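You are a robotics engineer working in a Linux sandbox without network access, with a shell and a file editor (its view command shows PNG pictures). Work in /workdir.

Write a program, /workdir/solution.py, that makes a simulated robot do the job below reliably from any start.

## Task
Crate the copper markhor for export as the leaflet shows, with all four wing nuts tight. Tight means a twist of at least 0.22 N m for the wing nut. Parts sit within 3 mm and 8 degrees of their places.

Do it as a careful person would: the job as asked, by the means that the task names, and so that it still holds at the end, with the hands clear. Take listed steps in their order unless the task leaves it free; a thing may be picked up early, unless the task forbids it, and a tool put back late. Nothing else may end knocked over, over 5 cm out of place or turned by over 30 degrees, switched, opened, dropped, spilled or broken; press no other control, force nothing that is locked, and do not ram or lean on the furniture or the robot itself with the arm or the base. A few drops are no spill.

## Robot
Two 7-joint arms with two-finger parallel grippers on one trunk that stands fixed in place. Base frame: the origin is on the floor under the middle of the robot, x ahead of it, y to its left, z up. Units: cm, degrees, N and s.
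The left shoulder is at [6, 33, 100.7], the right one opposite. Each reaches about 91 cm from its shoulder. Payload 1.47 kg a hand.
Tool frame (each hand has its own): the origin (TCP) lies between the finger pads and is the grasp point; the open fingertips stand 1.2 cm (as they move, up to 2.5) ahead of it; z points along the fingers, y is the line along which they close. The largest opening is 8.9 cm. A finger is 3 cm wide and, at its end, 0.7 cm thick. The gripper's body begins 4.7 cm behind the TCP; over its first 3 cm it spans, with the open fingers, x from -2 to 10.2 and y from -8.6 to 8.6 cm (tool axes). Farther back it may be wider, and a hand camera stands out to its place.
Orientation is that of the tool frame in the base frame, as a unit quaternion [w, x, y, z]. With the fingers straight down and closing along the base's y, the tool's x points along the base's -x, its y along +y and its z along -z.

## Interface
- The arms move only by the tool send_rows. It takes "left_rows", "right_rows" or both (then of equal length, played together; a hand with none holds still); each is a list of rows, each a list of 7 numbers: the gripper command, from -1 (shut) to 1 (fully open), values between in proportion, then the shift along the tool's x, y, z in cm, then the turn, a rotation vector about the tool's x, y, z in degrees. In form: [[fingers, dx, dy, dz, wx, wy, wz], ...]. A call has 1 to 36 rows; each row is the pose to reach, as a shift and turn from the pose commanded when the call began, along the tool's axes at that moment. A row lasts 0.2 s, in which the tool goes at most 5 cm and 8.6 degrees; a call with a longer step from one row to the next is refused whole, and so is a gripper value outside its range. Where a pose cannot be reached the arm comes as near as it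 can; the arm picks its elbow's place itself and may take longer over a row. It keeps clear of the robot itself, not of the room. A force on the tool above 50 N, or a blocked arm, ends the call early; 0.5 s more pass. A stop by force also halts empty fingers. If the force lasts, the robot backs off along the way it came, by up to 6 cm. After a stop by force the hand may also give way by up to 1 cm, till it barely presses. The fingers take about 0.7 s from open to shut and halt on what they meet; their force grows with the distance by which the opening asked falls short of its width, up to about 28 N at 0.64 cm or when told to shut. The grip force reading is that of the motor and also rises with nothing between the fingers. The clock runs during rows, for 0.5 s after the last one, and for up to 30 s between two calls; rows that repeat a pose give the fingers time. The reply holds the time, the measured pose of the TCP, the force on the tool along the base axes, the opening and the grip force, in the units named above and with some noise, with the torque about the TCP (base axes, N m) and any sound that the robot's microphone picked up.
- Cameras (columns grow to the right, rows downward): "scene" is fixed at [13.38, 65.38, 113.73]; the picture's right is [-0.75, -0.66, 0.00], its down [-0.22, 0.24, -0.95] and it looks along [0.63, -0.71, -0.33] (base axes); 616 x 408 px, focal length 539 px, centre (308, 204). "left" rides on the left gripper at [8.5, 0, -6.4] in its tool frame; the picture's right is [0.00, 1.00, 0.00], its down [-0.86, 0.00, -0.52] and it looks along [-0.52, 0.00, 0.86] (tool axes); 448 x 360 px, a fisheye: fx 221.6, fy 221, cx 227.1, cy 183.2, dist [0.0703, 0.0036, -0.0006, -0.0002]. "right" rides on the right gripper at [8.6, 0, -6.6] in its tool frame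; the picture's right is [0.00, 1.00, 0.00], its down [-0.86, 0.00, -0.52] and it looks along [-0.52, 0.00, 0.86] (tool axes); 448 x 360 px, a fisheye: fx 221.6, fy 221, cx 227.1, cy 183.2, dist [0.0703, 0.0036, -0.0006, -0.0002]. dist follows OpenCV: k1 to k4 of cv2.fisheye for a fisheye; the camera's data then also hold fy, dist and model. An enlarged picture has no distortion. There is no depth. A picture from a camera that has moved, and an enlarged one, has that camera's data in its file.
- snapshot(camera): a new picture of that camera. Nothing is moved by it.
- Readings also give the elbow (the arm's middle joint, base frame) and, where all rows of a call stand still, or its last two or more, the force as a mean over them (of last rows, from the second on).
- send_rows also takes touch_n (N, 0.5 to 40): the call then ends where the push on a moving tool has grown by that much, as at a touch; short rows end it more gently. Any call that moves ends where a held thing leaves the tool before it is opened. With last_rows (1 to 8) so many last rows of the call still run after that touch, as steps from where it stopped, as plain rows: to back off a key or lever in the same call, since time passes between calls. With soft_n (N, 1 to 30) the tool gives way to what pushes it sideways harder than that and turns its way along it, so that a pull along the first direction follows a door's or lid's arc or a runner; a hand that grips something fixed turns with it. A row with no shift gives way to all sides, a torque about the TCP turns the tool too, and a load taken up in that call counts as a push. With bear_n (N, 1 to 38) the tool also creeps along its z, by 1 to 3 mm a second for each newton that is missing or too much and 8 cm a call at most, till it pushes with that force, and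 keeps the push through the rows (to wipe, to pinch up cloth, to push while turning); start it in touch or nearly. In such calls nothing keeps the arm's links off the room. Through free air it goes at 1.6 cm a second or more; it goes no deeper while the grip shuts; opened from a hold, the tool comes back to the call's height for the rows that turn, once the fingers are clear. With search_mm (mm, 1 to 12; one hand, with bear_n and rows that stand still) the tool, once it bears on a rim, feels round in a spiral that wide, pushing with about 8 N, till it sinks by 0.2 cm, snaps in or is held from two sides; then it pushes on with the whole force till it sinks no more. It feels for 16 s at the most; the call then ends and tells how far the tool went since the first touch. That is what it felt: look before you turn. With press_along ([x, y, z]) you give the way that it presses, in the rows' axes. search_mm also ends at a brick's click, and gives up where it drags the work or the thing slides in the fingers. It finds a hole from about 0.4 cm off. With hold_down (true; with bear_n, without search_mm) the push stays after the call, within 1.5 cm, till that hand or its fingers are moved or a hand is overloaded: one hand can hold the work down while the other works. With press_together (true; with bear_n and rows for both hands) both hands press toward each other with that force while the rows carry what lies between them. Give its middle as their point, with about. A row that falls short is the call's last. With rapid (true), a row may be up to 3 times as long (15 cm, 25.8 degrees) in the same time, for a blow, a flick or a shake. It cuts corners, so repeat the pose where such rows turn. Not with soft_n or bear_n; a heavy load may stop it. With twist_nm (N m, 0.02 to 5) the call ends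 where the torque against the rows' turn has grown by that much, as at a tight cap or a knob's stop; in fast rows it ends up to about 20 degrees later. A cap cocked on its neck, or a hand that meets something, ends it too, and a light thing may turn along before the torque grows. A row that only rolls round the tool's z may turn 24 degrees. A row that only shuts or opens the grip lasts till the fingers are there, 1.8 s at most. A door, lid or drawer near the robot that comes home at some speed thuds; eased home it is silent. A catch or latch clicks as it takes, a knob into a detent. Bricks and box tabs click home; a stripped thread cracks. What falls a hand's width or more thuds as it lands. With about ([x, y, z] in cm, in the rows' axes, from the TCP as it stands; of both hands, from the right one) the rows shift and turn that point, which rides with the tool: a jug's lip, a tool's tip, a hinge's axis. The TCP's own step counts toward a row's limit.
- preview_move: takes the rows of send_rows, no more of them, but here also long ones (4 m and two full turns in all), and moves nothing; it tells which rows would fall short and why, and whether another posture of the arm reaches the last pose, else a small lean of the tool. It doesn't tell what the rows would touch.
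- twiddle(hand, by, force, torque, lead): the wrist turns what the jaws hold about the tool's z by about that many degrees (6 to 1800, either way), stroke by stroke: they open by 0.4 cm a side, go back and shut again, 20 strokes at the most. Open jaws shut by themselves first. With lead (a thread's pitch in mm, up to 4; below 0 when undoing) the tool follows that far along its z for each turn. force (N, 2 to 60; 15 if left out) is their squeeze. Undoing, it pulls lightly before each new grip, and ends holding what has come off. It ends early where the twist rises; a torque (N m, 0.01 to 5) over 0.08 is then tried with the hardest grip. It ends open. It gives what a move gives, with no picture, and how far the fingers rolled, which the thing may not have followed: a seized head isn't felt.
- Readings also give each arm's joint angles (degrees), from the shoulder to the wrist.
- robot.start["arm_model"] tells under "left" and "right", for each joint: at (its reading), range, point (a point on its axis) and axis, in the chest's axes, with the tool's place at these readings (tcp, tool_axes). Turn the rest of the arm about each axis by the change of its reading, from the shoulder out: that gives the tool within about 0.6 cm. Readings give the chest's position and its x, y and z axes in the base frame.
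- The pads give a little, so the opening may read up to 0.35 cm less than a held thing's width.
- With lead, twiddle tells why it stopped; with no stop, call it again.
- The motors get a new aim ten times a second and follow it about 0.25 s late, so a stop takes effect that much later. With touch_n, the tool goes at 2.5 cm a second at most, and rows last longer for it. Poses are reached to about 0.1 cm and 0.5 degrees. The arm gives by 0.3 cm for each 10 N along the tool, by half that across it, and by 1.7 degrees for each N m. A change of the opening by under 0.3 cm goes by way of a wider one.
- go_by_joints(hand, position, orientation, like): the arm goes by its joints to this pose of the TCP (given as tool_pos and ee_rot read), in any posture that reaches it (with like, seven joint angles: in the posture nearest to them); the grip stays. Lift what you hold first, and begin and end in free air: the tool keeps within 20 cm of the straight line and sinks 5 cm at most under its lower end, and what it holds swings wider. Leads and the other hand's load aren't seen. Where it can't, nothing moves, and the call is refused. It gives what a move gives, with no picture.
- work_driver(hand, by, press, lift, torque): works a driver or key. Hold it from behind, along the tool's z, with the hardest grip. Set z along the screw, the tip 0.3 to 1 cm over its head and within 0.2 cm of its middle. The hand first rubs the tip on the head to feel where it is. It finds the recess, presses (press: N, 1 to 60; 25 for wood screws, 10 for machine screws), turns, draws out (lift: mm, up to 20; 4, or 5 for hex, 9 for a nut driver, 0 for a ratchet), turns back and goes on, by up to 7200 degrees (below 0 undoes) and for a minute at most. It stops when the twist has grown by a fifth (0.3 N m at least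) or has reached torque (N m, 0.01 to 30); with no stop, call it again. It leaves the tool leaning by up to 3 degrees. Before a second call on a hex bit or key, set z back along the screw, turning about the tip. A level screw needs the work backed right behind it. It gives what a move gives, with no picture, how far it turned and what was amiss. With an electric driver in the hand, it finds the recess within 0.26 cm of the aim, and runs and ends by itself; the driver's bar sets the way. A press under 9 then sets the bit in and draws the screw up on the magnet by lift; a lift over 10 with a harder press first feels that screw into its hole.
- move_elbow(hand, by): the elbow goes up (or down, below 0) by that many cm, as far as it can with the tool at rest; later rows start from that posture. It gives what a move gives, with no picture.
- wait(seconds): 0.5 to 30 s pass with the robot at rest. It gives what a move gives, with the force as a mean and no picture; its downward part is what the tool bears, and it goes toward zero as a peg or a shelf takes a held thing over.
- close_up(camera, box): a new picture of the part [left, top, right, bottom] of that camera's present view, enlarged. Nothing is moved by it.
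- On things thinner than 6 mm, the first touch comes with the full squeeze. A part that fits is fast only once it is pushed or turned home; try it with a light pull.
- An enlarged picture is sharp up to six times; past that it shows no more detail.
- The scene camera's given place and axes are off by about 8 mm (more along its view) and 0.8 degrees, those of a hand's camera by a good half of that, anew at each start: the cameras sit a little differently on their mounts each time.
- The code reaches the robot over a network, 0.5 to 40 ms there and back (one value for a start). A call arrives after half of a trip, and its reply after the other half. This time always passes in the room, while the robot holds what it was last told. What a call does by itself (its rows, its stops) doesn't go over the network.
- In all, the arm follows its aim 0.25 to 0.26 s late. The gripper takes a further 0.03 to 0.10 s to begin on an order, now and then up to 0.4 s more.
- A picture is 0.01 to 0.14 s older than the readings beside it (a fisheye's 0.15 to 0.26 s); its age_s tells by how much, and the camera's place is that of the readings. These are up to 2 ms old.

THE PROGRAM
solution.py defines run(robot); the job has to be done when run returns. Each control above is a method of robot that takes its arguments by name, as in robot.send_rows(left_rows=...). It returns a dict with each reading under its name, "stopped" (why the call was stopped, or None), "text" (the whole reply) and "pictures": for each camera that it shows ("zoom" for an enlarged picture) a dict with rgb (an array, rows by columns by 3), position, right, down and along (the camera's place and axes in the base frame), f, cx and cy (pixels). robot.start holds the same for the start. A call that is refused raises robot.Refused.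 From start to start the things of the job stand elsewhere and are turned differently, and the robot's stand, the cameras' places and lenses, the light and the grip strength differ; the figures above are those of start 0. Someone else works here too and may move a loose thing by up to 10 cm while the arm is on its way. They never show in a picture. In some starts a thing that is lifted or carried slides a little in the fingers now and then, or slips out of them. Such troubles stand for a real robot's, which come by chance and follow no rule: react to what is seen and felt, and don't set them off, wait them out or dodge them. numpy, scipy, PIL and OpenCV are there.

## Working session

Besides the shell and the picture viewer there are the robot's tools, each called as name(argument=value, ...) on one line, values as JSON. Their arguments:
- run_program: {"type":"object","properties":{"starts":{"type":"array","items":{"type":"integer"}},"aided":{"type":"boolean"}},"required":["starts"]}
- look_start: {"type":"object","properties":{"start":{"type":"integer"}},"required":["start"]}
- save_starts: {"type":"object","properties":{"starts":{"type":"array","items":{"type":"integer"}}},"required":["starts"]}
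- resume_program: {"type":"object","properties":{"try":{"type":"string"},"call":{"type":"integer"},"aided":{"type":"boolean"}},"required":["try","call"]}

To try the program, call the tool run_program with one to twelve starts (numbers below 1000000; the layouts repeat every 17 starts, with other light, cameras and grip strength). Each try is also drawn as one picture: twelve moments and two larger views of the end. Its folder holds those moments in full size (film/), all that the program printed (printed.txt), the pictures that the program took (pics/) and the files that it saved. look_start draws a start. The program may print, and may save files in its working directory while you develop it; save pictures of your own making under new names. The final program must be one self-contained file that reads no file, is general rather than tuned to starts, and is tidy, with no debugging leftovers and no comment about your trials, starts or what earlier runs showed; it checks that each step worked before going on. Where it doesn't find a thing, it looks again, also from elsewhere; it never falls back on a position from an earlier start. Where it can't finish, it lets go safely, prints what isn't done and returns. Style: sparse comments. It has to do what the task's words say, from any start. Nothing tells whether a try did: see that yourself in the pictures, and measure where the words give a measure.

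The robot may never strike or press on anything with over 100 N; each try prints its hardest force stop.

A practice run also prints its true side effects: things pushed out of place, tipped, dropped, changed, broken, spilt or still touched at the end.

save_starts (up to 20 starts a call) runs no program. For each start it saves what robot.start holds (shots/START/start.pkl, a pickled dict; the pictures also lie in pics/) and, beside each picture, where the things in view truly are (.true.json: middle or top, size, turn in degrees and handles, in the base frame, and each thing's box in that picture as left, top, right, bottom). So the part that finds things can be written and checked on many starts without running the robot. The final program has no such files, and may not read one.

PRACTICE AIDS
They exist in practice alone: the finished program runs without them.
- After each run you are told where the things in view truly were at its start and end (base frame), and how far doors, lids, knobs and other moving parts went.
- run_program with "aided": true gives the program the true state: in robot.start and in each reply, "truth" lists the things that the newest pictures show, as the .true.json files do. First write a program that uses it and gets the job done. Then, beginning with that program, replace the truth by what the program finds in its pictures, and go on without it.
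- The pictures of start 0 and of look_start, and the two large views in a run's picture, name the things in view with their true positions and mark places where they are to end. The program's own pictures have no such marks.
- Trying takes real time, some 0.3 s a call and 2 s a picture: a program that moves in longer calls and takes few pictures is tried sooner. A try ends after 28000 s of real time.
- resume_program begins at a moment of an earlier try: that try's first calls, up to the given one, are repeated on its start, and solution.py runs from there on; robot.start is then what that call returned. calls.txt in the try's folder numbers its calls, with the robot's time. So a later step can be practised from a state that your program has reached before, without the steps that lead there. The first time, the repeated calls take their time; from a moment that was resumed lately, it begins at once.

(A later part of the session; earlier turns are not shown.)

```bash
cd /workdir && cat src/e_arm.py; sed -n 1,200p src/z_dev.py | grep -n -A22 "def overturn"
```

```text
# ---------------------------------------------------------------- the robot

OPEN = 8.88
ARM_SPAN, WRIST_BACK, WRIST_ASIDE = 64.88, 24.7, 7.6


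def fingertip(width):
    """How far the fingertips stand ahead of the TCP."""
    return 2.5 - 5.5 * (1 - np.sqrt(1 - ((width / 2 - 0.82) / 5.5) ** 2))


def gripper_boxes(width, margin=0.0):
    """The gripper in its tool frame, grown by the margin everywhere but between the pads."""
    w, tip = width / 2 + 1.3 * margin, fingertip(width)
    rows = [[-2.5, 2.5, -5.2, 5.2, -14, -4.7], [-3.7, 3.7, -4.8, 4.8, -24, -9], [-5.8, -3, -1.5, 1.5, -12, -7.5]]
    for i in SIGNS:
        rows += [[-1.5, 1.5, i * w, i * (w + 0.7), tip - 5, tip],
                 [-1.1, 1.1, i * w, i * (w + 1.35), tip - 5, tip - 1.3],
                 [-1.6, 1.6, i * w, i * (w + 1.6), tip - 7, tip - 3.9],
                 [-0.9, 0.9, i * w, i * (w + 3.2), tip - 7, tip - 4.7],
                 [-0.9, 0.9, i * w, i * (5.2 + 0.8 * w), tip - 9.5, tip - 5.7]]
    return as_boxes(rows) + [-margin, margin]


def hand_boxes(width):
    """The gripper with its camera."""
    return np.r_[gripper_boxes(width), as_boxes([[7.3, 10.6, -1.7, 1.7, -10.5, -6], [3, 8, -0.8, 0.8, -13, -8.3]])]


class Camera:
    def __init__(self, arm):
        self.arm, self.rig, self.name = arm, arm.rig, arm.side
        self.error, self.gain = np.eye(4), np.ones(3, np.float32)
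        self.wide = View(self.rig.robot.start["pictures"][self.name], self, [])
        self.mount = inverse(arm.pose) @ self.wide.given

    def take(self, points=None):
        """A picture, enlarged around the points."""
        box = None
        if points is not None:
            size = np.array(self.wide.image.shape[1::-1])
            uv = np.clip(self.wide.pixels(points, self.arm.pose @ self.mount @ self.error), 0, size)
            side = np.clip(np.ptp(uv, axis=0).max() + 16, 70, None)
            if side < 320:
                corner = np.clip((uv.min(0) + uv.max(0) - side) / 2, 0, size - side)
                box = [int(v) for v in (*corner, *(corner + side))]
        reply = self.rig.robot.close_up(camera=self.name, box=box) if box else self.rig.robot.snapshot(camera=self.name)
        screens = [(gripper_boxes(arm.width, 0.2), arm.pose) for arm in self.rig.arms.values()]
        view = View(reply["pictures"]["zoom" if box else self.name], self, screens)
        view.given = moved(view.given, self.arm.offset)
        return view


class Arm:
    def __init__(self, rig, side):
        self.rig, self.side, self.grip, self.offset = rig, side, 1.0, np.zeros(3)
        self.sign = 1 if side == "left" else -1
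        self.held = self.clasp = self.hold = None
        self.model = rig.reading["arm_model"][side]
        self.chest = pose(rig.reading["chest position"])
        self.chest[:3, :3] = np.array(rig.reading["chest axes"]).T
        self.shoulder = apply(self.chest, self.model["point"][1])
        self.camera = Camera(self)

    def read(self, name):
        return np.array(self.rig.reading[f"{self.side}_{name}"], float)

    @property
    def pose(self):
        T = pose(self.read("tool_pos") + self.offset)
        T[:3, :3] = Rotation.from_quat(np.roll(self.read("ee_rot"), -1)).as_matrix()
        return T

    @property
    def width(self):
        return float(self.read("gripper_width"))

    @property
    def load(self):
        """The pose of the thing that is held."""
        return self.pose @ inverse(self.hold)

    def bearing(self, point):
        return np.degrees(np.arctan2(point[1] - self.shoulder[1], point[0] - self.shoulder[0]))

    def roll(self, T):
        return wrap(yaw_of(T) - self.bearing(T[:3, 3]))

    def spare(self, T):
        """How much reach is left at this pose of the tool."""
        way = T[:3, 3] - WRIST_BACK * T[:3, 2] - self.shoulder
        ahead = way @ T[:3, 2]
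        return ARM_SPAN - np.hypot(ahead, norm(way - ahead * T[:3, 2]) - WRIST_ASIDE)

    def can_take(self, T, rise):
        """Whether the hand can work at this pose and rise from it."""
        spares = self.spare(T), self.spare(lifted(T, rise))
        return tilt_of(T) > 117 and abs(self.roll(T)) < 150 and min(spares) > 0.8 and max(spares) < 32

    def posture(self, goal):
        """Joint angles for the pose, with the elbow up and the arm untwisted."""
        M = self.model
        goal = inverse(self.chest) @ goal
        facing = np.degrees(np.arctan2(goal[1, 3] - M["point"][1][1], goal[0, 3] - M["point"][1][0]))
        q = np.array([-self.sign * facing, 30, 0, 90, 0, 55, self.sign * wrap(yaw_of(goal) - facing)])
        for it in range(60):
            T, axes, points = np.eye(4), [], []
            for axis, point, angle in zip(unit(np.array(M["axis"])), np.array(M["point"]), q - M["at"]):
                axes.append(T[:3, :3] @ axis)
                points.append(apply(T, point))
                T = T @ pose(point, axis * angle) @ pose(-point)
            T = T @ pose(M["tcp"])
            T[:3, :3] = T[:3, :3] @ np.array(M["tool_axes"]).T
            miss = np.r_[goal[:3, 3] - T[:3, 3], 20 * np.radians(turn_of(goal @ inverse(T)))]
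            J = np.r_[np.cross(axes, T[:3, 3] - np.array(points)).T, 20 * np.array(axes).T]
            K = J.T @ np.linalg.inv(J @ J.T + 0.5 * np.eye(6))
            untwist = -np.radians(q) * [0, 0, 0.3, 0, 0.1, 0, 0] * (it < 45)
            step = K @ miss + untwist - K @ J @ untwist
            q = q + np.degrees(step * min(1, 0.3 / max(abs(step).max(), 1e-9)))
        return q

    def reachable(self, T, spare=0.8):
        while self.spare(T) < spare:
            T = moved(T, unit(self.shoulder - T[:3, 3]) * [0.3, 0.3, 0])
        return T

    def between(self, A, B, shifted, turned):
        """A pose on the way from A to B, rolled the way round that the wrist allows."""
        yaw = self.roll(B) - self.roll(A) + self.bearing(B[:3, 3]) - self.bearing(A[:3, 3])
        rest = turn_of(inverse(flat(yaw=yaw) @ A) @ B)
        T = flat(yaw=yaw * turned) @ A @ pose(turn=rest * turned)
        T[:3, 3] = A[:3, 3] + (B - A)[:3, 3] * shifted
        return T

    def send(self, rows, **options):
        return self.rig.call("send_rows", **{f"{self.side}_rows": rows}, **options)

    def follow(self, way, speed=4.0, still=0, **options):
        """Moves through poses that lie close together, with a soft start and end; tells if it was stopped."""
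        way = [self.pose, *way]
        steps = [inverse(A) @ B for A, B in zip(way, way[1:])]
        effort = np.cumsum([0] + [max(norm(S[:3, 3]), norm(turn_of(S)) / 2) / speed + 1e-6 for S in steps])
        calls = int(effort[-1] / min(22, 80 / speed)) + 1
        count = int(1.5 * effort[-1] / calls) + 1
        t = np.arange(1, count + 1) / count
        for call in range(calls):
            back, rows = inverse(self.pose), []
            for at in np.interp((call + t * t * (3 - 2 * t)) / calls * effort[-1], effort, range(len(way))):
                k = min(int(at), len(steps) - 1)
                S = back @ way[k] @ pose(steps[k][:3, 3] * (at - k), turn_of(steps[k]) * (at - k))
                rows.append([self.grip, *S[:3, 3].tolist(), *turn_of(S).tolist()])
            if self.send(rows + rows[-1:] * still, **options):
                return True
        return False

    def go(self, goal, speed=4.0, **options):
        now = self.pose
        return self.follow([self.between(now, goal, s, s) for s in np.linspace(0.05, 1, 20)], speed, **options)

    def arrived(self, goal):
        if apart(self.pose, goal) > 1 or norm(turn_of(inverse(goal) @ self.pose)) > 4:
            raise Trouble(f"the {self.side} arm did not get where it was sent")

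    def travel(self, goal, speed=4.0):
        self.go(goal, speed)
        self.arrived(goal)

    def push(self, goal, force):
        """Moves gently till something resists twice over; gives the distance that is left."""
        way = unit((self.pose - goal)[:3, 3])
        for _ in range(6):
            before = self.pose
            if not self.go(goal, 2, touch_n=force) or apart(self.pose, before) < 0.6 or apart(self.pose, goal) < 0.6:
                break
        return (self.pose - goal)[:3, 3] @ way

    def feel_in(self, force, search):
        """Feels round for the way down; tells whether the tool sank."""
        before = self.pose
        self.send([[self.grip] + [0] * 6] * 3, bear_n=force, search_mm=search, press_along=(-before[2, :3]).tolist())
        note("felt", (self.pose - before)[:3, 3], self.read("contact_force"))  #D
        return self.pose[2, 3] < before[2, 3] - 0.2

    def spin(self, angle, step, **options):
        """Rolls the tool about its own axis; tells if it was stopped."""
        count = int(np.ceil(abs(angle) / step))
        return self.send([[self.grip, 0, 0, 0, 0, 0, angle * (k + 1) / count] for k in range(count)], **options)

    def twist(self):
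        """The torque that resists a clockwise turn, as the mean of a few readings."""
        readings = [self.read("wrist_torque")[2]]
        for _ in range(2):
            self.rig.rest()
            readings.append(self.read("wrist_torque")[2])
        return np.mean(readings)

    def swing(self, goal):
        """A move by the joints, through free air."""
        quat = np.roll(Rotation.from_matrix(goal[:3, :3]).as_quat(), 1)
        try:
            self.rig.call("go_by_joints", hand=self.side, position=goal[:3, 3].tolist(),
                          orientation=quat.tolist(), like=self.posture(goal).tolist())
        except Trouble:
            self.go(goal)
        self.arrived(goal)

    def settle(self, goal, point=(0, 0, 0), within=0.04):
        """Small corrections till the point, which rides with the tool, is where the goal has it."""
        for _ in range(5):
            if norm((apply(self.pose, point) - apply(goal, point))[:2]) < within and apart(self.pose, goal) < 0.3:
                break
            self.go(goal, 1.5, still=1)

    def jaws(self, width):
        """Sets the opening; 0 grips."""
        grip = float(np.clip(2 * width / OPEN - 1, -1, 1))
        if grip != self.grip:
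            self.grip, self.held = grip, None
            self.send([[grip, 0, 0, 0, 0, 0, 0]])

    def viewpoint(self, point, distance, azimuth, tilt=31, lean=0):
        """The tool pose from which the hand's camera looks at the point."""
        T = pointing(azimuth, tilt, lean)
        return moved(T, np.array(point) - apply(T @ self.camera.mount, (0, 0, distance)))


class Rig:
    def __init__(self, robot):
        self.robot, self.reading = robot, robot.start
        self.arms = {side: Arm(self, side) for side in ("left", "right")}

    def call(self, name, **arguments):
        try:
            self.reading = getattr(self.robot, name)(**arguments)
        except self.robot.Refused as refusal:
            raise Trouble(f"a move was refused ({refusal})") from None
        stopped = self.reading["stopped"]
        for arm in self.arms.values():
            if arm.held and arm.width < 0.15:
                thing, arm.held = arm.held, None
                thing.pose = arm.load
                raise Trouble(f"the {thing.kind} slipped out of the {arm.side} hand")
        if stopped and "left the tool" in stopped:
            raise Trouble("something slipped out of a hand")
        return stopped

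    def rest(self):
        self.call("wait", seconds=0.5)


87:def overturn(job):
88-    adv=job.advance; done=[]
89-    def advance():
90-        if len(job.built)==1 and not done:
91-            done.append(1); m=job.stock('markhor')[0]
92-            if norm(m.middle[:2]-(56.1,-8.9))<0.55: return adv()
93-            W=RIGHTING['markhor']; job.wanted=m
94-            RIGHTING['markhor']=[([Grip((-1.7,4.37,0.3+1.5*sine(t)),6.5,t,0,1.4,lying=MARKHOR_REST) for t in (56,60,52)],turn_of(pose(turn=(0,113,0))@MARKHOR_REST))]
95-            try: note('OVERTURN',job.stand_up(m))
96-            finally: RIGHTING['markhor']=W
97-            return True
98-        return adv()
99-    job.advance=advance
```

```bash
cd /workdir && cat src/h_job.py src/i_run.py
```

```text
# ---------------------------------------------------------------- the job

LEAFLET = [("foam", flat(0, 0, FLOOR)), ("markhor", flat(0, -0.58, 5.6)),
           *[("post", flat(*corner, FLOOR)) for corner in CORNERS[::-1]],
           *[step for z in (FLOOR, FLOOR + TIER) for step in
             [("long slat", flat(side * ROD_X, 0, z, 90)) for side in SIGNS] +
             [("short slat", flat(0, side * ROD_Y, z)) for side in SIGNS]],
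           ("lid", flat(0, 0, LID_SEAT, 90)),
           *[("wing nut", flat(*CORNERS[k], LID_TOP + 0.35)) for k in (0, 3, 1, 2)]]
WORKPLACE = flat(-18.2)
SEARCH_AREAS = (-12, 22), (6, 27), (-10, 0), (-12, -24), (4, -28), (-8, 38), (-8, -40), (8, 5)
TIGHT = 0.38


class Job(Handler):
    def __init__(self, robot):
        super().__init__(robot)
        self.wanted, self.tight, self.jolted = None, 0, False

    def look_round(self):
        self.find_pallet()
        self.crate = self.home = self.calibrate(self.right)
        self.table = self.crate[2, 3]
        middle = self.crate[:2, 3]
        self.survey(self.right, ("foam", "markhor"), middle + (-15, 0), (14, 24))
        self.survey(self.right, ("lid", "wing nut"), middle + (-3, -28), (24, 22))
        self.left.offset = (self.crate - self.calibrate(self.left))[:3, 3]
        self.survey(self.left, ("post", "long slat", "short slat"), middle + (-3, 27), (26, 22))
        self.spots = [thing.middle[:2] for thing in self.loose if "slat" not in thing.kind] + [middle + (-17, 0)]

    def stock(self, kind):
        """The loose parts of the kind, those that have strayed first; searches the table if there is none."""
        areas = list(SEARCH_AREAS)
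        side = self.rig.arms[HANDLING[kind].side].sign
        while not any(thing.kind == kind for thing in self.loose):
            if not areas:
                raise Impasse(f"a {kind} was not found")
            dx, dy = areas.pop(0)
            self.hunt(self.home[:3, 3] + (dx, side * dy, 0))
        things = [thing for thing in self.loose if thing.kind == kind]
        return sorted(things, key=lambda thing: (not thing.strayed, apart(thing.pose, self.crate)))

    def fetch(self, kind, place):
        """Takes a part in hand in such a way that it can go to the place; gives the plan."""
        handling = HANDLING[kind]
        usual, rise = self.rig.arms[handling.side], handling.entry - place[2, 3] + 1
        for _ in range(5):
            goals = [self.crate @ place @ turn for turn in SHAPES[kind].turns if tilt_of(turn) < 1]
            things = self.stock(kind)
            for thing in things:
                self.wanted = thing
                grips = [grip for grip in handling.grips if grip.skew is None or thing.upright]
                plan = self.choose([usual, self.other(usual)], thing, grips, goals, rise)
                if plan:
                    if kind in ON_TOP:
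                        self.look_at_crate(plan.arm)
                        self.watch(plan.arm)
                    self.pick(plan)
                elif "slat" in kind:
                    plan = self.hand_over(thing, goals, rise)
                if plan:
                    return plan
                if self.stand_up(thing):
                    break
            else:
                self.wanted = things[0]
                self.pull(things[0])
        raise Trouble(f"there is no way to grip the {kind}")

    def look_again(self, thing, place):
        """Whether a look from above, by one hand or else the other, shows the thing in its place."""
        for arm in self.right, self.left:
            seen_at = inverse(self.crate) @ thing.pose
            self.look_at_crate(arm)
            thing.pose = self.crate @ seen_at
            views = self.both_views(arm, thing, close=False)
            if self.sight(thing, views, (0.5, 0.5, 0.4, 5, 5, 8), least=0.8) and self.sits(thing, place):
                return True
        return False

    def install(self, kind, place):
        thing = next((t for t in self.stock(kind) if self.sits(t, place)), None)
        if not thing:
            arm, thing, _, _, goal = self.fetch(kind, place)
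            x, y, z = place[:3, 3]
            yaw = yaw_of(place) + round(wrap(yaw_of(goal) - yaw_of(self.crate @ place)) / 90) * 90
            if kind == "wing nut":
                z, yaw = ROD_TOP - 0.7, arm.bearing(goal[:3, 3]) + 110 - yaw_of(self.crate)
            self.seat(arm, flat(x, y, z, yaw))
            self.release(arm, max(HANDLING[kind].entry - z + 0.8, 3))
            thing.pose = self.crate @ flat(x, y, z, yaw)
            seen = self.sight(thing, self.both_views(arm, thing, kind in ON_TOP), (0.3, 0.3, 0.5, 3, 3, 3))
            if not (seen and self.sits(thing, place) or kind != "wing nut" and self.look_again(thing, place)):
                raise Trouble(f"the {kind} does not sit in its place")
        self.loose.remove(thing)
        self.built.append(thing)
        thing.place, self.wanted, self.tight = place, None, 0

    def take_back(self, thing):
        """Counts a part as loose again."""
        self.built.remove(thing)
        self.loose.append(thing)
        thing.pose, thing.strayed, self.wanted = self.crate @ thing.place, True, thing

    def review_markhor(self):
        """Sees whether the markhor, after a jolt, still lies in its place."""
        for markhor in self.fitted("markhor"):
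            self.take_back(markhor)
            if not self.look_again(markhor, markhor.place):
                raise Trouble("the markhor has shifted")
            self.install("markhor", markhor.place)
        self.jolted = False

    def move_both(self, shift, count, **options):
        t = np.arange(1, count + 1) / count
        rows = {f"{arm.side}_rows": [[arm.grip, *(np.array(shift) @ arm.pose[:3, :3] * s).tolist(), 0, 0, 0]
                                     for s in t * t * (3 - 2 * t)] for arm in (self.left, self.right)}
        if self.rig.call("send_rows", **rows, **options):
            raise Trouble("the pallet met something")

    def draw_near(self):
        """Lifts the pallet by two rods and sets it down within easy reach."""
        height = LID_SEAT + 0.35 if self.fitted("post") else 6.5
        grips = {self.left: Grip((-ROD_X, ROD_Y, height), 0.6, azimuth=-10),
                 self.right: Grip((ROD_X, -ROD_Y, height + 0.5), 0.6, 22, azimuth=14)}
        goals = {}
        for arm, grip in grips.items():
            self.look_at_crate(arm)
            goals[arm] = self.crate @ grip.hold
        for arm in self.right, self.left:
            self.fly(arm, goals[arm], 3)
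            arm.settle(goals[arm], within=0.08)
        self.left.grip = self.right.grip = -1
        self.move_both((0, 0, 0), 1)
        note("rods", self.left.width, self.right.width)  #D
        if any(abs(arm.width - 0.6) > 0.2 for arm in grips):
            raise Trouble("the pallet's rods were not gripped")
        pallet, shift = Thing("pallet", self.crate), (self.home @ WORKPLACE - self.crate)[:3, 3] * (1, 1, 0)
        for arm in grips:
            arm.held, arm.hold = pallet, inverse(self.crate) @ arm.pose
        try:
            self.move_both((0, 0, 1.3), 5)
            if abs(self.left.read("contact_force")[2] - self.right.read("contact_force")[2]) > 4.5:
                self.move_both((0, 0, -1.1), 5)
                raise Trouble("the pallet slid in the fingers")
            self.move_both(shift, 18, touch_n=9)
            self.move_both((0, 0, -1.3), 8)
        finally:
            self.crate = self.level(self.left.load)
        for arm in grips:
            arm.grip, arm.held = -0.3, None
        self.move_both((0, 0, 0), 1)
        self.move_both((0, 0, 7), 5)
        self.look_at_crate(self.right)
        self.jolted = True

    def sight_nut(self, arm, nut):
        """Measures a nut on its rod, whichever way its wings point."""
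        self.rig.rest()
        start = self.crate @ nut.place
        view = arm.camera.take(apply(start, 1.3 * nut.shape.corners))
        fits = [fit(nut.shape, start @ flat(0, 0, z, yaw), [view], (0.08, 0.08, 0.4, 0, 0, 10), 0.4)
                for z in (-0.3, 0.3) for yaw in range(0, 180, 20)]
        T, shares = max(fits, key=lambda one: one[1].mean())
        note("nut", shares, inverse(start) @ T)  #D
        show(view, nut.kind, T)  #D
        if shares.mean() < 0.55:
            self.take_back(nut)
            raise Trouble("a wing nut is not on its rod")
        return T

    def hold_crate(self, arm):
        """Presses on the lid's end, so that the crate does not turn with a nut."""
        spot = apply(self.crate, (0, 8.3 * arm.sign, LID_TOP + 1.5))
        tool = moved(pointing(yaw_of(self.crate), 0, -30 * arm.sign), spot) @ pose((0, 0, -fingertip(0)))
        if apart(arm.pose, tool) > 4:
            self.fly(arm, tool, 0)
            arm.push(lifted(tool, -2), 3)
            arm.send([[arm.grip] + [0] * 6] * 6, bear_n=8, hold_down=True, press_along=(-arm.pose[2, :3]).tolist())
            note("holding", arm.pose[:3, 3] - tool[:3, 3], arm.read("contact_force"))  #D

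    def nip(self, arm):
        """Turns the nut in steps while the wrist can; gives the twist, or None if the nut runs freely."""
        self.hold_crate(self.other(arm))
        twist, idle = 0, 0
        while twist < TIGHT and arm.roll(arm.pose) > -75:
            arm.spin(np.interp(twist, (0.09, 0.13, 0.22, TIGHT - 0.04), (4, 10, 9, 3)), 4)
            twist = arm.read("wrist_torque")[2]
            if twist > TIGHT - 0.02:
                twist = arm.twist()
            note("step", arm.roll(arm.pose), twist, arm.width)  #D
            idle = idle + 1 if twist < 0.09 else 0
            if idle > 8:
                return None
        return twist

    def screw_down(self, arm, axis, fresh):
        """Turns the nut under the open hand till it is tight; gives how far it was turned."""
        turned, twist = 0, None if fresh else 0
        for stroke in range(28):
            starting = fresh and stroke < 2
            goal = moved(pointing(yaw_of(arm.pose)), axis + (0, 0, 0.25 * starting))
            if apart(arm.pose, goal) > 0.08:
                arm.go(goal, 1.5, still=1)
            arm.jaws(0)
            if not 1.2 < arm.width < 2.2:
                raise Trouble("the wing nut was not gripped by its hub")
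            roll = arm.roll(arm.pose)
            step, press = (15, {"bear_n": 1.5}) if starting else (21, {})
            while (twist or 0) < TIGHT and arm.roll(arm.pose) > -60:
                if twist is not None or arm.spin(arm.roll(arm.pose) + 70, step, twist_nm=0.17, **press):
                    twist = self.nip(arm)
                note("stroke", arm.pose[:3, 3] - axis, arm.roll(arm.pose), arm.width, arm.read("contact_force"))  #D
            turned += roll - arm.roll(arm.pose)
            arm.jaws(4.4)
            if (twist or 0) >= TIGHT:
                return turned
            arm.spin(-180, 23)
        raise Trouble("the wing nut does not get tight")

    def tighten(self, nut):
        """Runs the nut down and tightens it, and counts the nuts in a row that were about tight already."""
        arm = self.left if nut.place[1, 3] > 0 else self.right
        self.look_at_crate(arm)
        top = apply(self.crate @ nut.place, (0, 0, 7))
        self.fly(arm, moved(pointing(arm.bearing(top) + 45), top), 4.4)
        T = self.sight_nut(arm, nut)
        fresh = T[2, 3] > self.crate[2, 3] + LID_TOP + 0.48
        yaw = yaw_of(arm.pose) + wrap(yaw_of(T) - yaw_of(arm.pose), 180)
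        on_lid = moved(pointing(yaw), (*T[:2, 3], self.crate[2, 3] + LID_TOP + fingertip(4.4)))
        arm.travel(lifted(on_lid, 2.5))
        left = arm.push(lifted(on_lid, -0.6), 3) - 0.6
        note("lid felt", left)  #D
        if left > 0.6:
            raise Trouble("the fingers met something at the wing nut")
        turned = self.screw_down(arm, on_lid[:3, 3] + (0, 0, left + 0.6), fresh)
        self.tight = self.tight + 1 if turned < 100 and not fresh else 0
        for hand in arm, self.other(arm):
            hand.travel(lifted(hand.pose, 4), 2)
        self.built.append(self.built.pop(self.built.index(nut)))

    def put_back(self):
        """Carries the crate by its handle back between the cleats."""
        arm = self.right
        self.look_at_crate(arm)
        grips = [Grip((0, 0, LID_SEAT + 1.1 + 1.5 * sine(tilt)), 2.72, tilt, azimuth=90, lean=lean)
                 for tilt in range(10, 41, 5) for lean in (0, 4, -4)]
        grip = next((g for g in grips if all(arm.can_take(T @ g.hold, 5) for T in (self.home, self.crate))), grips[-3])
        goal = self.crate @ grip.hold
        self.fly(arm, goal @ pose((0, 0, -3)), 4.3)
        arm.settle(goal @ pose((0, 0, -3)), within=0.1)
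        arm.push(goal, 5)
        arm.jaws(0)
        if abs(arm.width - grip.width) > 0.4:
            raise Trouble("the crate's handle was not gripped")
        arm.held, arm.hold = Thing("pallet", self.crate), inverse(self.crate) @ arm.pose
        try:
            arm.travel(lifted(arm.pose, 1.8), 1)
            arm.travel(lifted(self.home @ arm.hold, 1.8), 2)
        finally:
            self.crate = self.level(arm.load)
        self.rig.rest()
        self.crate = arm.load
        arm.hold = inverse(self.fit_crate(arm, (0.5, 0.5, 0.5, 1, 1, 2))) @ arm.pose
        self.crate = self.home
        for x, y in sorted(itertools.product((0, -0.25, 0.25), repeat=2), key=norm):
            goal = self.home @ flat(x, y) @ arm.hold
            arm.settle(lifted(goal, 1.2), inverse(arm.hold)[:3, 3], 0.08)
            left = arm.push(lifted(goal, -0.5), 12) - 0.5
            note("set", arm.pose[:3, 3] - goal[:3, 3], arm.read("contact_force"))  #D
            if left < 0.3:
                break
        arm.jaws(4.3)
        arm.travel(arm.pose @ pose((0, 0, -4)), 1.5)
        self.look_at_crate(arm)
        note("home", inverse(self.home) @ self.crate)  #D
        if not self.stands_at(self.home, 1):
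            raise Trouble("the crate does not stand between its cleats")

    def stands_at(self, goal, within):
        return (SHAPES["pallet"].misfit(self.crate, goal) < (within, within, 0.4, 20)).all()

    def to_fit(self):
        return [(kind, place) for kind, place in LEAFLET if all(thing.place is not place for thing in self.built)]

    def advance(self):
        """Does the first thing that is not done yet; tells whether there was one."""
        steps = self.to_fit()
        walling = self.fitted("markhor") and not self.fitted("lid")
        littered = any(thing.strayed and apart(thing.pose, self.crate) < 20 for thing in self.loose)
        if self.jolted and not littered and len(self.built) <= 8:
            self.review_markhor()
        elif walling and not (littered and self.fitted("post")) and not self.stands_at(self.home @ WORKPLACE, 3):
            self.draw_near()
        elif steps:
            self.install(*steps[0])
        elif self.tight < 4:
            self.tighten(self.fitted("wing nut")[0])
        elif not self.stands_at(self.home, 1):
            self.put_back()
        else:
            return False
        return True

    def recover(self):
        """Frees both hands, then looks where the crate and the parts are now."""
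        for arm in self.left, self.right:
            self.let_go(arm)
        lost, self.wanted, self.jolted = self.wanted, None, True
        self.look_at_crate(self.nearer_arm(self.crate[:3, 3]))
        if lost in self.loose:
            self.loose.remove(lost)
            self.hunt(lost.middle, [lost])

    def work(self):
        self.look_round()
        setbacks, upset = Counter(), False
        for _ in range(90):
            try:
                if upset:
                    self.recover()
                if not self.advance():
                    return
                upset = False
                save_state(self)  #D
            except Trouble as trouble:
                print(f"Setback: {trouble}.")
                note("TROUBLE", trouble)  #D
                upset = True
                setbacks[len(self.built)] += 1
                if setbacks[len(self.built)] > 7:
                    raise
        raise Impasse("there were too many setbacks")

    def stand_clear(self):
        for arm in self.left, self.right:
            try:
                if self.table:
                    self.let_go(arm)
                self.park(arm)
            except Trouble:
                arm.jaws(OPEN)

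    def not_done(self):
        steps = [f"fitting the {kind}" for kind in dict(self.to_fit())]
        if self.tight < 4:
            steps.append("tightening the wing nuts")
        if self.home is not None and not self.stands_at(self.home, 1):
            steps.append("putting the crate back")
        return ", ".join(steps)


def run(robot):
    job = Job(robot)
    try:
        job.work()
        print("The markhor is crated and all four wing nuts are tight.")
    except Exception as reason:
        print(f"Stopped: {reason}. Not done: {job.not_done()}.")
    job.stand_clear()
```

```bash
cd /workdir && sed -n '/^121 OVERTURN/,$p' runs/041_start303/notes.txt | cut -c1-240; echo; grep -n -iE "short|reach" runs/041_start303/texts.txt | cut -c1-900 | head -8; echo; sed -n '/^92 choose/,/^133/p' runs/041_start300/notes.txt | cut -c1-200; grep -n -iE "short|reach" runs/041_start300/texts.txt | cut -c1-900 | head -4
```

```text
121 OVERTURN True
121 == 1 built; real 235 s, clock 150
121 choose markhor right <-3.33 4.29 -1.18|-7.8 62.2 -4.5> <58.43 -5.14 77.31|24.4 61.3 -31.7> 0.69
126 check markhor 0.73 <-0.05 -0.01 0.01|-0.0 -0.2 -0.1>
129 gripped markhor 6.57 <0.07 0.06 0.03|-0.2 -0.2 -0.2> [-0.10 0.00 0.30]
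132   ~ out of reach
132 TROUBLE the right arm did not get where it was sent
137   ~ out of reach
137 TROUBLE the right arm did not get where it was sent
138   ~ out of reach
138 TROUBLE the right arm did not get where it was sent
139   ~ out of reach
139 TROUBLE the right arm did not get where it was sent
140   ~ out of reach
140 TROUBLE the right arm did not get where it was sent
140 FAILED Impasse dev stop
141   ~ out of reach

132:132 send_rows {} clock: 170.8 | left_tool_pos: [38.02, 33.03, 100.7] | left_ee_rot: [0.267, 0.442, 0.845, -0.14] | left_contact_force: [-0.6, 0.6, -0.5] | left_wrist_torque: [0.03, 0.01, 0.02] | left_gripper_width: 8.87 | left_gripper_force: 0.0 | left_joint angles: [-10.9, -42.5, -8.8, 153.4, 31.6, 61.6, 93.2] | left_elbow: [-9.81, 30.9, 125.87] | right_tool_pos: [56.83, -3.37, 82.25] | right_ee_rot: [-0.018, 0.832, 0.553, 0.035] | right_contact_force: [-0.1, -0.6, -1.4] | right_wrist_torque: [-0.07, 0.01, -0.01] | right_gripper_width: 6.54 | right_gripper_force: 25.5 | right_joint angles: [40.2, 81.0, -77.0, 28.4, -102.3, -88.8, 125.4] | right_elbow: [31.33, -17.99, 104.27] | right hand out of reach, approached as far as the arm can: row 4 (row 4: the arm is stretched; short by 0.4 cm and 5.0 degrees) | right joints allow a turn about the tool's z of: [50.0, -300.0] | chest positio
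137:137 send_rows {} clock: 176.4 | left_tool_pos: [38.01, 33.03, 100.71] | left_ee_rot: [0.267, 0.442, 0.845, -0.14] | left_contact_force: [-0.7, -0.1, 0.1] | left_wrist_torque: [0.01, 0.0, 0.0] | left_gripper_width: 8.87 | left_gripper_force: 0.0 | left_joint angles: [-10.9, -42.5, -8.8, 153.4, 31.6, 61.6, 93.2] | left_elbow: [-9.81, 30.9, 125.87] | right_tool_pos: [56.66, -3.55, 84.56] | right_ee_rot: [-0.017, 0.832, 0.553, 0.036] | right_contact_force: [-0.7, -0.7, 0.6] | right_wrist_torque: [-0.01, 0.01, -0.01] | right_gripper_width: 7.52 | right_gripper_force: 0.0 | right_joint angles: [41.0, 82.3, -91.5, 29.4, -89.1, -94.4, 124.5] | right_elbow: [31.03, -17.83, 104.73] | right hand out of reach, approached as far as the arm can: row 1 (row 1: joint 6 at its end (1 is at the shoulder); short by 2.0 cm and 0.0 degrees) | right joints allow a turn about the tool's z of: [50.0, -300.0
138:138 send_rows {} clock: 177.2 | left_tool_pos: [38.02, 33.01, 100.71] | left_ee_rot: [0.267, 0.442, 0.845, -0.14] | left_contact_force: [0.2, -0.3, 0.1] | left_wrist_torque: [0.03, 0.0, 0.0] | left_gripper_width: 8.87 | left_gripper_force: 0.0 | left_joint angles: [-10.8, -42.5, -8.8, 153.4, 31.6, 61.6, 93.2] | left_elbow: [-9.81, 30.9, 125.87] | right_tool_pos: [56.49, -3.56, 86.08] | right_ee_rot: [-0.016, 0.832, 0.553, 0.04] | right_contact_force: [-0.1, -0.9, -0.1] | right_wrist_torque: [0.03, -0.01, -0.02] | right_gripper_width: 7.52 | right_gripper_force: 0.0 | right_joint angles: [43.4, 80.5, -90.6, 34.0, -91.3, -94.8, 122.2] | right_elbow: [30.73, -16.74, 105.35] | right hand out of reach, approached as far as the arm can: row 1 (row 1: joint 6 at its end (1 is at the shoulder); short by 0.5 cm and 0.0 degrees) | right joints allow a turn about the tool's z of: [50.0, -300.0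]
139:139 send_rows {} clock: 178.4 | left_tool_pos: [38.01, 33.03, 100.7] | left_ee_rot: [0.267, 0.442, 0.845, -0.14] | left_contact_force: [0.8, -0.6, 0.2] | left_wrist_torque: [0.0, -0.02, -0.02] | left_gripper_width: 8.87 | left_gripper_force: 0.1 | left_joint angles: [-10.9, -42.5, -8.8, 153.4, 31.6, 61.6, 93.2] | left_elbow: [-9.81, 30.9, 125.87] | right_tool_pos: [56.38, -3.65, 87.76] | right_ee_rot: [-0.016, 0.832, 0.553, 0.04] | right_contact_force: [-0.3, 0.4, 0.7] | right_wrist_torque: [0.02, -0.01, 0.0] | right_gripper_width: 7.52 | right_gripper_force: 0.1 | right_joint angles: [40.4, 78.4, -87.9, 27.9, -93.9, -95.6, 125.4] | right_elbow: [31.54, -18.18, 106.11] | right hand out of reach, approached as far as the arm can: row 2 (row 2: joint 6 at its end (1 is at the shoulder); short by 2.9 cm and 0.0 degrees) | right joints allow a turn about the tool's z of: [50.0, -300.0] |
140:140 send_rows {} clock: 179.1 | left_tool_pos: [38.01, 33.01, 100.71] | left_ee_rot: [0.267, 0.442, 0.845, -0.14] | left_contact_force: [0.1, 0.8, -1.3] | left_wrist_torque: [-0.04, 0.01, -0.01] | left_gripper_width: 8.87 | left_gripper_force: 0.0 | left_joint angles: [-10.8, -42.5, -8.8, 153.4, 31.6, 61.6, 93.2] | left_elbow: [-9.81, 30.9, 125.87] | right_tool_pos: [56.31, -3.73, 88.97] | right_ee_rot: [-0.015, 0.832, 0.553, 0.044] | right_contact_force: [-0.1, -0.7, 0.1] | right_wrist_torque: [-0.01, 0.02, 0.01] | right_gripper_width: 7.52 | right_gripper_force: 0.0 | right_joint angles: [37.9, 76.9, -84.5, 22.7, -97.0, -95.7, 128.1] | right_elbow: [31.69, -19.33, 106.96] | right hand out of reach, approached as far as the arm can: row 1 (row 1: joint 6 at its end (1 is at the shoulder); short by 0.9 cm and 0.0 degrees) | right joints allow a turn about the tool's z of: [50.0, -300
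141:141 send_rows {} clock: 180.6 | left_tool_pos: [38.02, 33.01, 100.71] | left_ee_rot: [0.267, 0.442, 0.845, -0.14] | left_contact_force: [1.6, -0.8, -0.2] | left_wrist_torque: [-0.04, 0.0, -0.03] | left_gripper_width: 8.87 | left_gripper_force: 0.0 | left_joint angles: [-10.8, -42.5, -8.8, 153.4, 31.6, 61.6, 93.2] | left_elbow: [-9.81, 30.9, 125.87] | right_tool_pos: [56.05, -3.89, 91.56] | right_ee_rot: [-0.018, 0.832, 0.553, 0.05] | right_contact_force: [0.0, 0.4, -0.1] | right_wrist_torque: [0.04, 0.01, -0.03] | right_gripper_width: 7.52 | right_gripper_force: 0.0 | right_joint angles: [40.2, 73.1, -79.9, 27.8, -102.8, -95.8, 125.7] | right_elbow: [30.97, -18.67, 108.42] | right hand out of reach, approached as far as the arm can: row 2 (row 2: joint 6 at its end (1 is at the shoulder); short by 0.8 cm and 1.0 degrees) | right joints allow a turn about the tool's z of: [50.0, -300.

92 choose markhor right <-3.25 4.28 1.23|-156.6 4.1 -78.0> <58.66 -4.96 77.26|-134.3 31.2 95.1> 0.59
98 check markhor 0.77 <0.01 -0.06 0.08|0.0 -0.0 0.1>
101 gripped markhor 6.59 <0.04 -0.05 -0.07|-0.2 -0.2 -0.1> [-0.50 0.30 0.00]
104   ~ out of reach
104 TROUBLE the right arm did not get where it was sent
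114    shares [0.92]
114 crate right 0.92 <75.50 -5.06 73.84|0.1 0.1 0.0>
115    shares [0.91]
115 crate right 0.91 <75.51 -5.06 73.84|0.0 0.0 0.0>
124 guess markhor 0.77 [58.09 -5.07 75.84] 6.65
133 examine markhor 0.83 [58.07 -5.09 76.07] 6.44
104:104 send_rows {} clock: 125.0 | left_tool_pos: [38.05, 33.0, 100.71] | left_ee_rot: [0.266, 0.443, 0.845, -0.137] | left_contact_force: [0.1, -1.0, -0.5] | left_wrist_torque: [0.02, 0.02, 0.04] | left_gripper_width: 8.87 | left_gripper_force: 0.0 | left_joint angles: [-10.8, -42.6, -8.6, 153.5, 31.4, 61.3, 93.5] | left_elbow: [-9.86, 30.86, 125.76] | right_tool_pos: [56.8, -8.71, 85.35] | right_ee_rot: [0.013, 0.77, 0.637, -0.01] | right_contact_force: [-0.2, -0.8, -2.0] | right_wrist_torque: [0.01, 0.04, 0.0] | right_gripper_width: 6.57 | right_gripper_force: 26.8 | right_joint angles: [30.5, 71.5, -25.6, 25.1, -157.4, -86.2, 120.8] | right_elbow: [32.12, -20.12, 105.48] | right hand out of reach, approached as far as the arm can: row 6 (row 6: the arm is stretched; short by 0.1 cm and 6.0 degrees) | right joints allow a turn about the tool's z of: [60.0, -290.0] | chest position: [
```

```bash
cd /workdir && for s in 303:120:137 300:92:112 31:122:138 302:134:148; do IFS=: read a b c <<< "$s"; echo "== $a"; python3 - <<E
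import re
for l in open('runs/041_start$a/texts.txt'):
    n=int(l.split()[0]) if l.split() and l.split()[0].isdigit() else -1
    if $b<=n<=$c:
        sd='left' if '$a'=='302' else 'right'
        g=lambda k:(re.search(sd+'_'+k+r': (\[[^\]]*\]|[\d.]+)',l) or [0,''])[1]
        print(n,l.split()[1],g('tool_pos'),g('ee_rot'),g('joint angles'),g('elbow'),g('gripper_width'))
E
done; grep -n -B1 -A28 "def fly" src/f_bench.py; grep -n -A12 "def rise" src/f_bench.py;  grep -n -A12 "def park" src/f_bench.py
```

```text
== 303
120 wait [55.01, 1.4, 94.11] [0.2, 0.931, -0.117, 0.281] [54.7, 26.5, -7.5, 93.2, -40.9, 67.2, 80.9] [16.71, -18.99, 124.78] 8.83
121 close_up     
122 go_by_joints [47.52, -6.69, 92.7] [0.053, 0.865, -0.087, 0.491] [49.0, -1.5, -1.0, 140.2, -88.9, 48.1, 129.4] [8.98, -29.67, 130.04] 8.83
123 send_rows [47.62, -6.67, 92.7] [0.053, 0.865, -0.087, 0.491] [49.0, -1.4, -1.0, 140.1, -88.9, 48.0, 129.4] [9.23, -29.48, 129.93] 7.93
124 send_rows [47.39, -6.59, 79.55] [0.054, 0.865, -0.089, 0.491] [48.8, 20.0, 0.1, 136.8, -103.5, 50.7, 153.1] [15.73, -21.7, 126.62] 7.93
125 wait [47.39, -6.64, 79.58] [0.053, 0.865, -0.088, 0.49] [48.8, 19.8, 0.1, 136.9, -103.6, 50.6, 153.0] [15.66, -21.83, 126.43] 7.93
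126 close_up     
127 send_rows [50.09, -7.22, 78.19] [0.052, 0.865, -0.092, 0.49] [46.4, 23.9, -1.4, 133.3, -107.6, 48.6, 154.7] [17.59, -20.93, 125.35] 7.93
128 send_rows [52.59, -7.83, 76.65] [0.057, 0.867, -0.09, 0.487] [44.3, 28.2, -2.5, 129.3, -110.3, 47.0, 155.0] [19.17, -20.43, 124.09] 7.93
129 send_rows [52.63, -7.8, 76.65] [0.055, 0.867, -0.088, 0.487] [44.2, 28.2, -2.5, 129.3, -110.5, 46.9, 155.0] [19.17, -20.43, 124.09] 6.57
130 send_rows [52.62, -7.79, 78.82] [0.055, 0.868, -0.088, 0.486] [43.9, 24.5, -2.4, 130.5, -108.6, 46.0, 151.8] [18.17, -21.12, 125.25] 6.57
131 send_rows [56.97, -3.15, 82.38] [-0.018, 0.84, 0.541, 0.044] [39.9, 74.2, -52.3, 32.9, -126.5, -80.7, 128.3] [31.04, -17.62, 105.39] 6.54
132 send_rows [56.83, -3.37, 82.25] [-0.018, 0.832, 0.553, 0.035] [40.2, 81.0, -77.0, 28.4, -102.3, -88.8, 125.4] [31.33, -17.99, 104.27] 6.54
133 send_rows [56.94, -3.44, 81.6] [-0.017, 0.832, 0.553, 0.036] [41.3, 81.2, -76.5, 30.9, -102.7, -87.8, 124.0] [31.39, -17.86, 104.22] 6.54
134 send_rows [56.86, -3.45, 81.53] [-0.017, 0.832, 0.553, 0.035] [42.1, 80.9, -76.4, 32.8, -102.9, -87.5, 123.1] [31.26, -17.33, 104.29] 6.54
135 send_rows [56.88, -3.47, 81.54] [-0.017, 0.832, 0.553, 0.036] [42.1, 80.9, -76.4, 32.8, -102.9, -87.5, 123.1] [31.23, -17.58, 104.23] 7.52
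136 send_rows [56.68, -3.58, 84.55] [-0.017, 0.833, 0.552, 0.036] [40.9, 82.3, -91.5, 29.4, -89.1, -94.4, 124.5] [31.46, -18.38, 104.6] 7.52
137 send_rows [56.66, -3.55, 84.56] [-0.017, 0.832, 0.553, 0.036] [41.0, 82.3, -91.5, 29.4, -89.1, -94.4, 124.5] [31.03, -17.83, 104.73] 7.52
== 300
92 close_up     
93 send_rows [74.28, -5.55, 92.33] [0.002, 0.996, -0.001, 0.086] [24.6, 55.6, -3.7, 43.0, -1.0, 72.3, 23.1] [30.55, -21.79, 113.02] 6.63
94 go_by_joints [51.24, -10.52, 92.72] [-0.019, 0.882, 0.041, 0.47] [28.7, -4.5, 0.0, 141.1, -117.2, 21.9, 132.3] [8.62, -31.81, 129.92] 6.63
95 send_rows [51.25, -10.52, 92.72] [-0.019, 0.882, 0.041, 0.47] [28.7, -4.5, 0.0, 141.1, -117.1, 21.9, 132.3] [8.62, -31.81, 129.92] 7.92
96 send_rows [51.27, -10.38, 79.87] [-0.024, 0.883, 0.039, 0.468] [29.2, 15.9, 3.2, 139.3, -138.9, 35.6, 160.1] [17.23, -26.45, 127.48] 7.92
97 wait [51.29, -10.42, 79.86] [-0.023, 0.883, 0.039, 0.468] [29.2, 15.9, 3.1, 139.3, -138.9, 35.5, 160.1] [17.23, -26.45, 127.48] 7.92
98 close_up     
99 send_rows [53.76, -10.39, 78.01] [-0.023, 0.88, 0.045, 0.473] [27.8, 21.9, 3.0, 134.5, -142.6, 36.6, 161.7] [19.74, -25.45, 126.15] 7.92
100 send_rows [56.18, -10.1, 76.55] [-0.021, 0.882, 0.045, 0.469] [26.3, 26.9, 2.9, 129.0, -143.9, 35.5, 161.6] [22.17, -24.67, 124.23] 7.92
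101 send_rows [56.18, -10.08, 76.57] [-0.02, 0.882, 0.042, 0.468] [26.5, 26.9, 2.9, 129.0, -143.0, 35.6, 161.1] [21.99, -24.83, 124.38] 6.59
102 send_rows [56.28, -10.18, 78.75] [-0.02, 0.883, 0.04, 0.467] [26.1, 23.5, 2.7, 129.6, -141.3, 33.0, 158.7] [20.85, -25.81, 125.47] 6.57
103 send_rows [56.81, -8.65, 88.89] [-0.005, 0.793, 0.609, 0.011] [30.4, 65.0, -23.9, 31.0, -157.4, -85.3, 123.1] [31.86, -20.4, 108.56] 6.57
104 send_rows [56.8, -8.71, 85.35] [0.013, 0.77, 0.637, -0.01] [30.5, 71.5, -25.6, 25.1, -157.4, -86.2, 120.8] [32.12, -20.12, 105.48] 6.57
105 send_rows [53.38, -2.95, 78.53] [-0.121, 0.855, 0.229, 0.449] [83.6, 63.3, -59.5, 136.7, -19.8, -59.3, 60.7] [13.65, -6.66, 111.24] 6.57
106 send_rows [53.41, -2.88, 77.79] [-0.121, 0.854, 0.229, 0.452] [83.2, 64.8, -58.4, 136.2, -17.9, -59.9, 60.3] [13.65, -6.12, 110.59] 6.57
107 send_rows [53.44, -2.85, 77.34] [-0.121, 0.852, 0.228, 0.455] [82.9, 65.5, -57.5, 135.9, -16.4, -60.3, 59.8] [13.63, -5.73, 110.39] 6.55
108 send_rows [53.45, -2.83, 77.36] [-0.121, 0.852, 0.228, 0.455] [82.9, 65.5, -57.5, 135.9, -16.4, -60.3, 59.8] [13.63, -5.73, 110.39] 7.5
109 send_rows [53.35, -2.88, 80.39] [-0.121, 0.852, 0.228, 0.455] [84.5, 59.7, -60.6, 138.2, -20.6, -58.1, 58.8] [13.11, -6.83, 113.22] 7.5
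110 send_rows [53.47, -3.02, 92.6] [-0.123, 0.853, 0.229, 0.453] [96.0, 36.7, -79.3, 140.4, -42.0, -42.7, 60.5] [9.41, -14.0, 123.64] 7.5
111 go_by_joints [69.35, -5.03, 95.04] [0.001, 0.946, 0.0, 0.326] [33.6, 25.3, -9.0, 100.0, -32.1, 23.6, 52.7] [20.78, -24.38, 124.82] 7.5
112 send_rows [69.39, -5.08, 94.95] [0.002, 0.946, -0.001, 0.326] [33.7, 25.4, -9.2, 100.1, -32.2, 23.4, 52.7] [20.46, -24.1, 125.2] 8.88
== 31
122 wait [55.04, 1.42, 94.13] [0.199, 0.931, -0.116, 0.283] [53.6, 26.4, -6.2, 93.2, -41.5, 67.3, 81.2] [16.64, -19.12, 124.32] 8.86
123 close_up     
124 go_by_joints [47.27, -5.19, 92.74] [0.081, 0.858, -0.14, 0.488] [53.9, 3.1, -1.3, 134.6, -80.3, 55.6, 129.4] [9.91, -27.56, 129.72] 8.86
125 send_rows [47.27, -5.2, 92.72] [0.081, 0.858, -0.139, 0.487] [53.9, 3.2, -1.3, 134.6, -80.3, 55.6, 129.3] [9.91, -27.56, 129.72] 7.95
126 send_rows [47.29, -5.14, 79.7] [0.083, 0.856, -0.142, 0.489] [53.6, 23.2, -1.1, 131.6, -92.0, 54.5, 150.2] [15.71, -19.93, 125.41] 7.95
127 wait [47.29, -5.17, 79.73] [0.083, 0.856, -0.142, 0.489] [53.5, 23.0, -1.1, 131.7, -92.0, 54.4, 150.1] [15.85, -19.94, 125.33] 7.95
128 close_up     
129 send_rows [49.7, -6.21, 78.05] [0.083, 0.856, -0.142, 0.489] [51.4, 26.8, -2.8, 129.2, -95.9, 52.3, 151.9] [17.19, -19.31, 124.68] 7.95
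130 send_rows [49.61, -6.06, 78.21] [0.082, 0.859, -0.143, 0.484] [51.1, 26.3, -2.6, 129.2, -95.3, 51.6, 151.1] [17.53, -19.38, 124.61] 7.95
131 send_rows [52.08, -6.97, 76.67] [0.08, 0.86, -0.139, 0.485] [48.9, 30.0, -4.1, 126.3, -99.5, 49.4, 152.7] [18.69, -19.1, 123.48] 7.95
132 send_rows [52.04, -6.87, 76.69] [0.079, 0.86, -0.139, 0.485] [48.9, 30.0, -4.1, 126.3, -99.5, 49.4, 152.7] [18.69, -19.1, 123.48] 6.61
133 send_rows [51.97, -6.92, 78.88] [0.078, 0.86, -0.14, 0.484] [48.7, 26.2, -3.9, 127.8, -97.9, 49.2, 149.9] [17.81, -19.86, 124.74] 6.54
134 send_rows [57.02, -2.87, 82.27] [-0.022, 0.857, 0.513, 0.042] [-8.5, 39.4, 45.3, 101.1, -32.9, 48.7, -11.3] [27.95, -32.56, 121.41] 6.54
135 send_rows [58.94, -0.2, 82.55] [0.434, 0.232, 0.863, -0.115] [20.6, 41.1, 32.0, 100.8, -86.9, 69.7, -50.0] [26.2, -22.73, 120.0] 6.54
136 send_rows [58.94, -0.34, 81.24] [0.432, 0.23, 0.864, -0.119] [21.1, 42.7, 31.3, 100.3, -87.5, 69.7, -49.5] [26.46, -22.31, 119.13] 6.54
137 send_rows [58.84, -0.22, 79.83] [0.432, 0.233, 0.864, -0.113] [20.4, 44.6, 32.2, 100.2, -89.6, 69.9, -47.5] [27.38, -21.97, 118.32] 6.54
138 send_rows [58.85, -0.24, 79.79] [0.432, 0.233, 0.864, -0.114] [20.4, 44.6, 32.2, 100.2, -89.6, 69.9, -47.4] [27.38, -21.97, 118.32] 7.51
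== 302
134 wait [38.06, 33.02, 100.71] [0.266, 0.441, 0.846, -0.139] [-12.1, -42.2, -7.7, 153.2, 32.3, 61.9, 92.8] [-9.84, 30.34, 126.03] 8.86
135 close_up     
136 go_by_joints [38.06, 33.01, 100.71] [0.266, 0.442, 0.845, -0.139] [-12.1, -42.2, -7.7, 153.2, 32.3, 61.9, 92.8] [-9.84, 30.34, 126.03] 8.86
137 go_by_joints [47.87, 3.28, 92.74] [0.056, 0.88, -0.102, 0.461] [34.2, -3.0, 3.1, 139.3, -114.5, 21.2, 130.5] [9.01, 30.89, 130.34] 8.86
138 send_rows [47.87, 3.27, 92.75] [0.056, 0.88, -0.102, 0.461] [34.2, -3.0, 3.1, 139.3, -114.5, 21.2, 130.6] [9.01, 30.89, 130.34] 7.99
139 send_rows [48.03, 3.38, 79.9] [0.052, 0.88, -0.101, 0.46] [38.1, 16.9, 2.8, 137.3, -136.3, 34.3, 157.6] [16.13, 24.29, 127.37] 7.99
140 wait [48.04, 3.43, 79.92] [0.052, 0.88, -0.101, 0.46] [38.1, 16.9, 2.8, 137.3, -136.2, 34.3, 157.5] [16.56, 24.72, 127.49] 7.99
141 close_up     
142 send_rows [50.38, 2.59, 78.46] [0.056, 0.88, -0.109, 0.459] [36.5, 22.2, 2.8, 132.0, -139.5, 33.6, 158.6] [18.54, 23.24, 125.78] 7.99
143 send_rows [52.74, 2.01, 76.77] [0.056, 0.881, -0.103, 0.459] [35.1, 27.7, 2.9, 126.7, -141.0, 33.6, 159.5] [20.48, 22.27, 124.1] 7.99
144 send_rows [52.71, 2.0, 76.77] [0.056, 0.881, -0.103, 0.459] [35.1, 27.6, 2.9, 126.7, -140.9, 33.7, 159.5] [20.48, 22.27, 124.1] 6.61
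145 send_rows [52.58, 2.06, 79.02] [0.054, 0.881, -0.103, 0.459] [35.0, 23.9, 2.7, 127.9, -138.8, 31.5, 156.7] [19.67, 22.97, 125.35] 6.6
146 send_rows [56.89, -5.97, 90.79] [0.01, 0.77, -0.637, 0.01] [2.8, 48.5, 54.6, 74.8, -38.3, 74.4, -22.3] [29.66, 27.35, 117.72] 6.54
147 send_rows [55.34, -11.32, 82.28] [0.46, -0.228, 0.849, 0.124] [37.2, 54.5, 31.8, 79.7, -85.7, 83.3, -51.9] [25.42, 14.78, 114.11] 6.54
148 send_rows [55.33, -11.25, 81.22] [0.461, -0.228, 0.849, 0.124] [37.5, 55.5, 31.4, 79.6, -86.1, 82.8, -51.2] [25.54, 14.35, 113.78] 6.54
85-
86:    def fly(self, arm, goal, opening=OPEN):
87-        """Takes the empty hand to the pose, by way of free air."""
88-        self.rise(arm)
89-        high = self.aloft(arm, goal)
90-        arm.swing(high)
91-        arm.jaws(opening)
92-        if apart(high, goal) > 0.1:
93-            arm.travel(goal)
94-
95-    def look(self, arm, point, distance, azimuth=0, tilt=31, lean=0):
96-        self.park(self.other(arm))
97-        self.fly(arm, self.aloft(arm, arm.viewpoint(point, distance, azimuth, tilt, lean)) if self.built else
98-                 arm.reachable(arm.viewpoint(point, distance, azimuth, tilt, lean)))
99-        self.rig.rest()
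100-
101-    def find_pallet(self):
102-        """Finds the pallet and the table's height."""
103-        self.park(self.left)
104-        arm, views = self.right, []
105-        for x, y in (66, -12), (54, 2), (74, -28), (70, 10):
106-            arm.swing(moved(pointing(0, 31), (x, y, arm.shoulder[2])))
107-            self.rig.rest()
108-            views.append(arm.camera.take())
109-            if len(views) < 2:
110-                continue
111-            chart = Chart(views, (72, -4), (26, 30), 0.3)
112-            found = [next(chart.candidates("pallet", flat(z=z), 1)) for z in arm.shoulder[2] - np.arange(21, 33, 1.5)]
113-            score, T = max(found, key=lambda one: one[0])
114-            note("pallet", score, T)  #D
72:    def rise(self, arm):
73-        high = self.aloft(arm, arm.pose)
74-        if high[2, 3] > arm.pose[2, 3] + 1:
75-            arm.travel(high)
76-
77-    def park(self, arm):
78-        """Out of the way, with the hand's camera on the middle of the table."""
79-        rest = moved(pointing(125 * arm.sign, -35), arm.shoulder + [32, 0, 0])
80-        if apart(arm.pose, rest) > 2 and not arm.held:
81-            if self.table:
82-                self.rise(arm)
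83-            arm.swing(rest)
84-            arm.jaws(OPEN)
77:    def park(self, arm):
78-        """Out of the way, with the hand's camera on the middle of the table."""
79-        rest = moved(pointing(125 * arm.sign, -35), arm.shoulder + [32, 0, 0])
80-        if apart(arm.pose, rest) > 2 and not arm.held:
81-            if self.table:
82-                self.rise(arm)
83-            arm.swing(rest)
84-            arm.jaws(OPEN)
85-
86-    def fly(self, arm, goal, opening=OPEN):
87-        """Takes the empty hand to the pose, by way of free air."""
88-        self.rise(arm)
89-        high = self.aloft(arm, goal)
```

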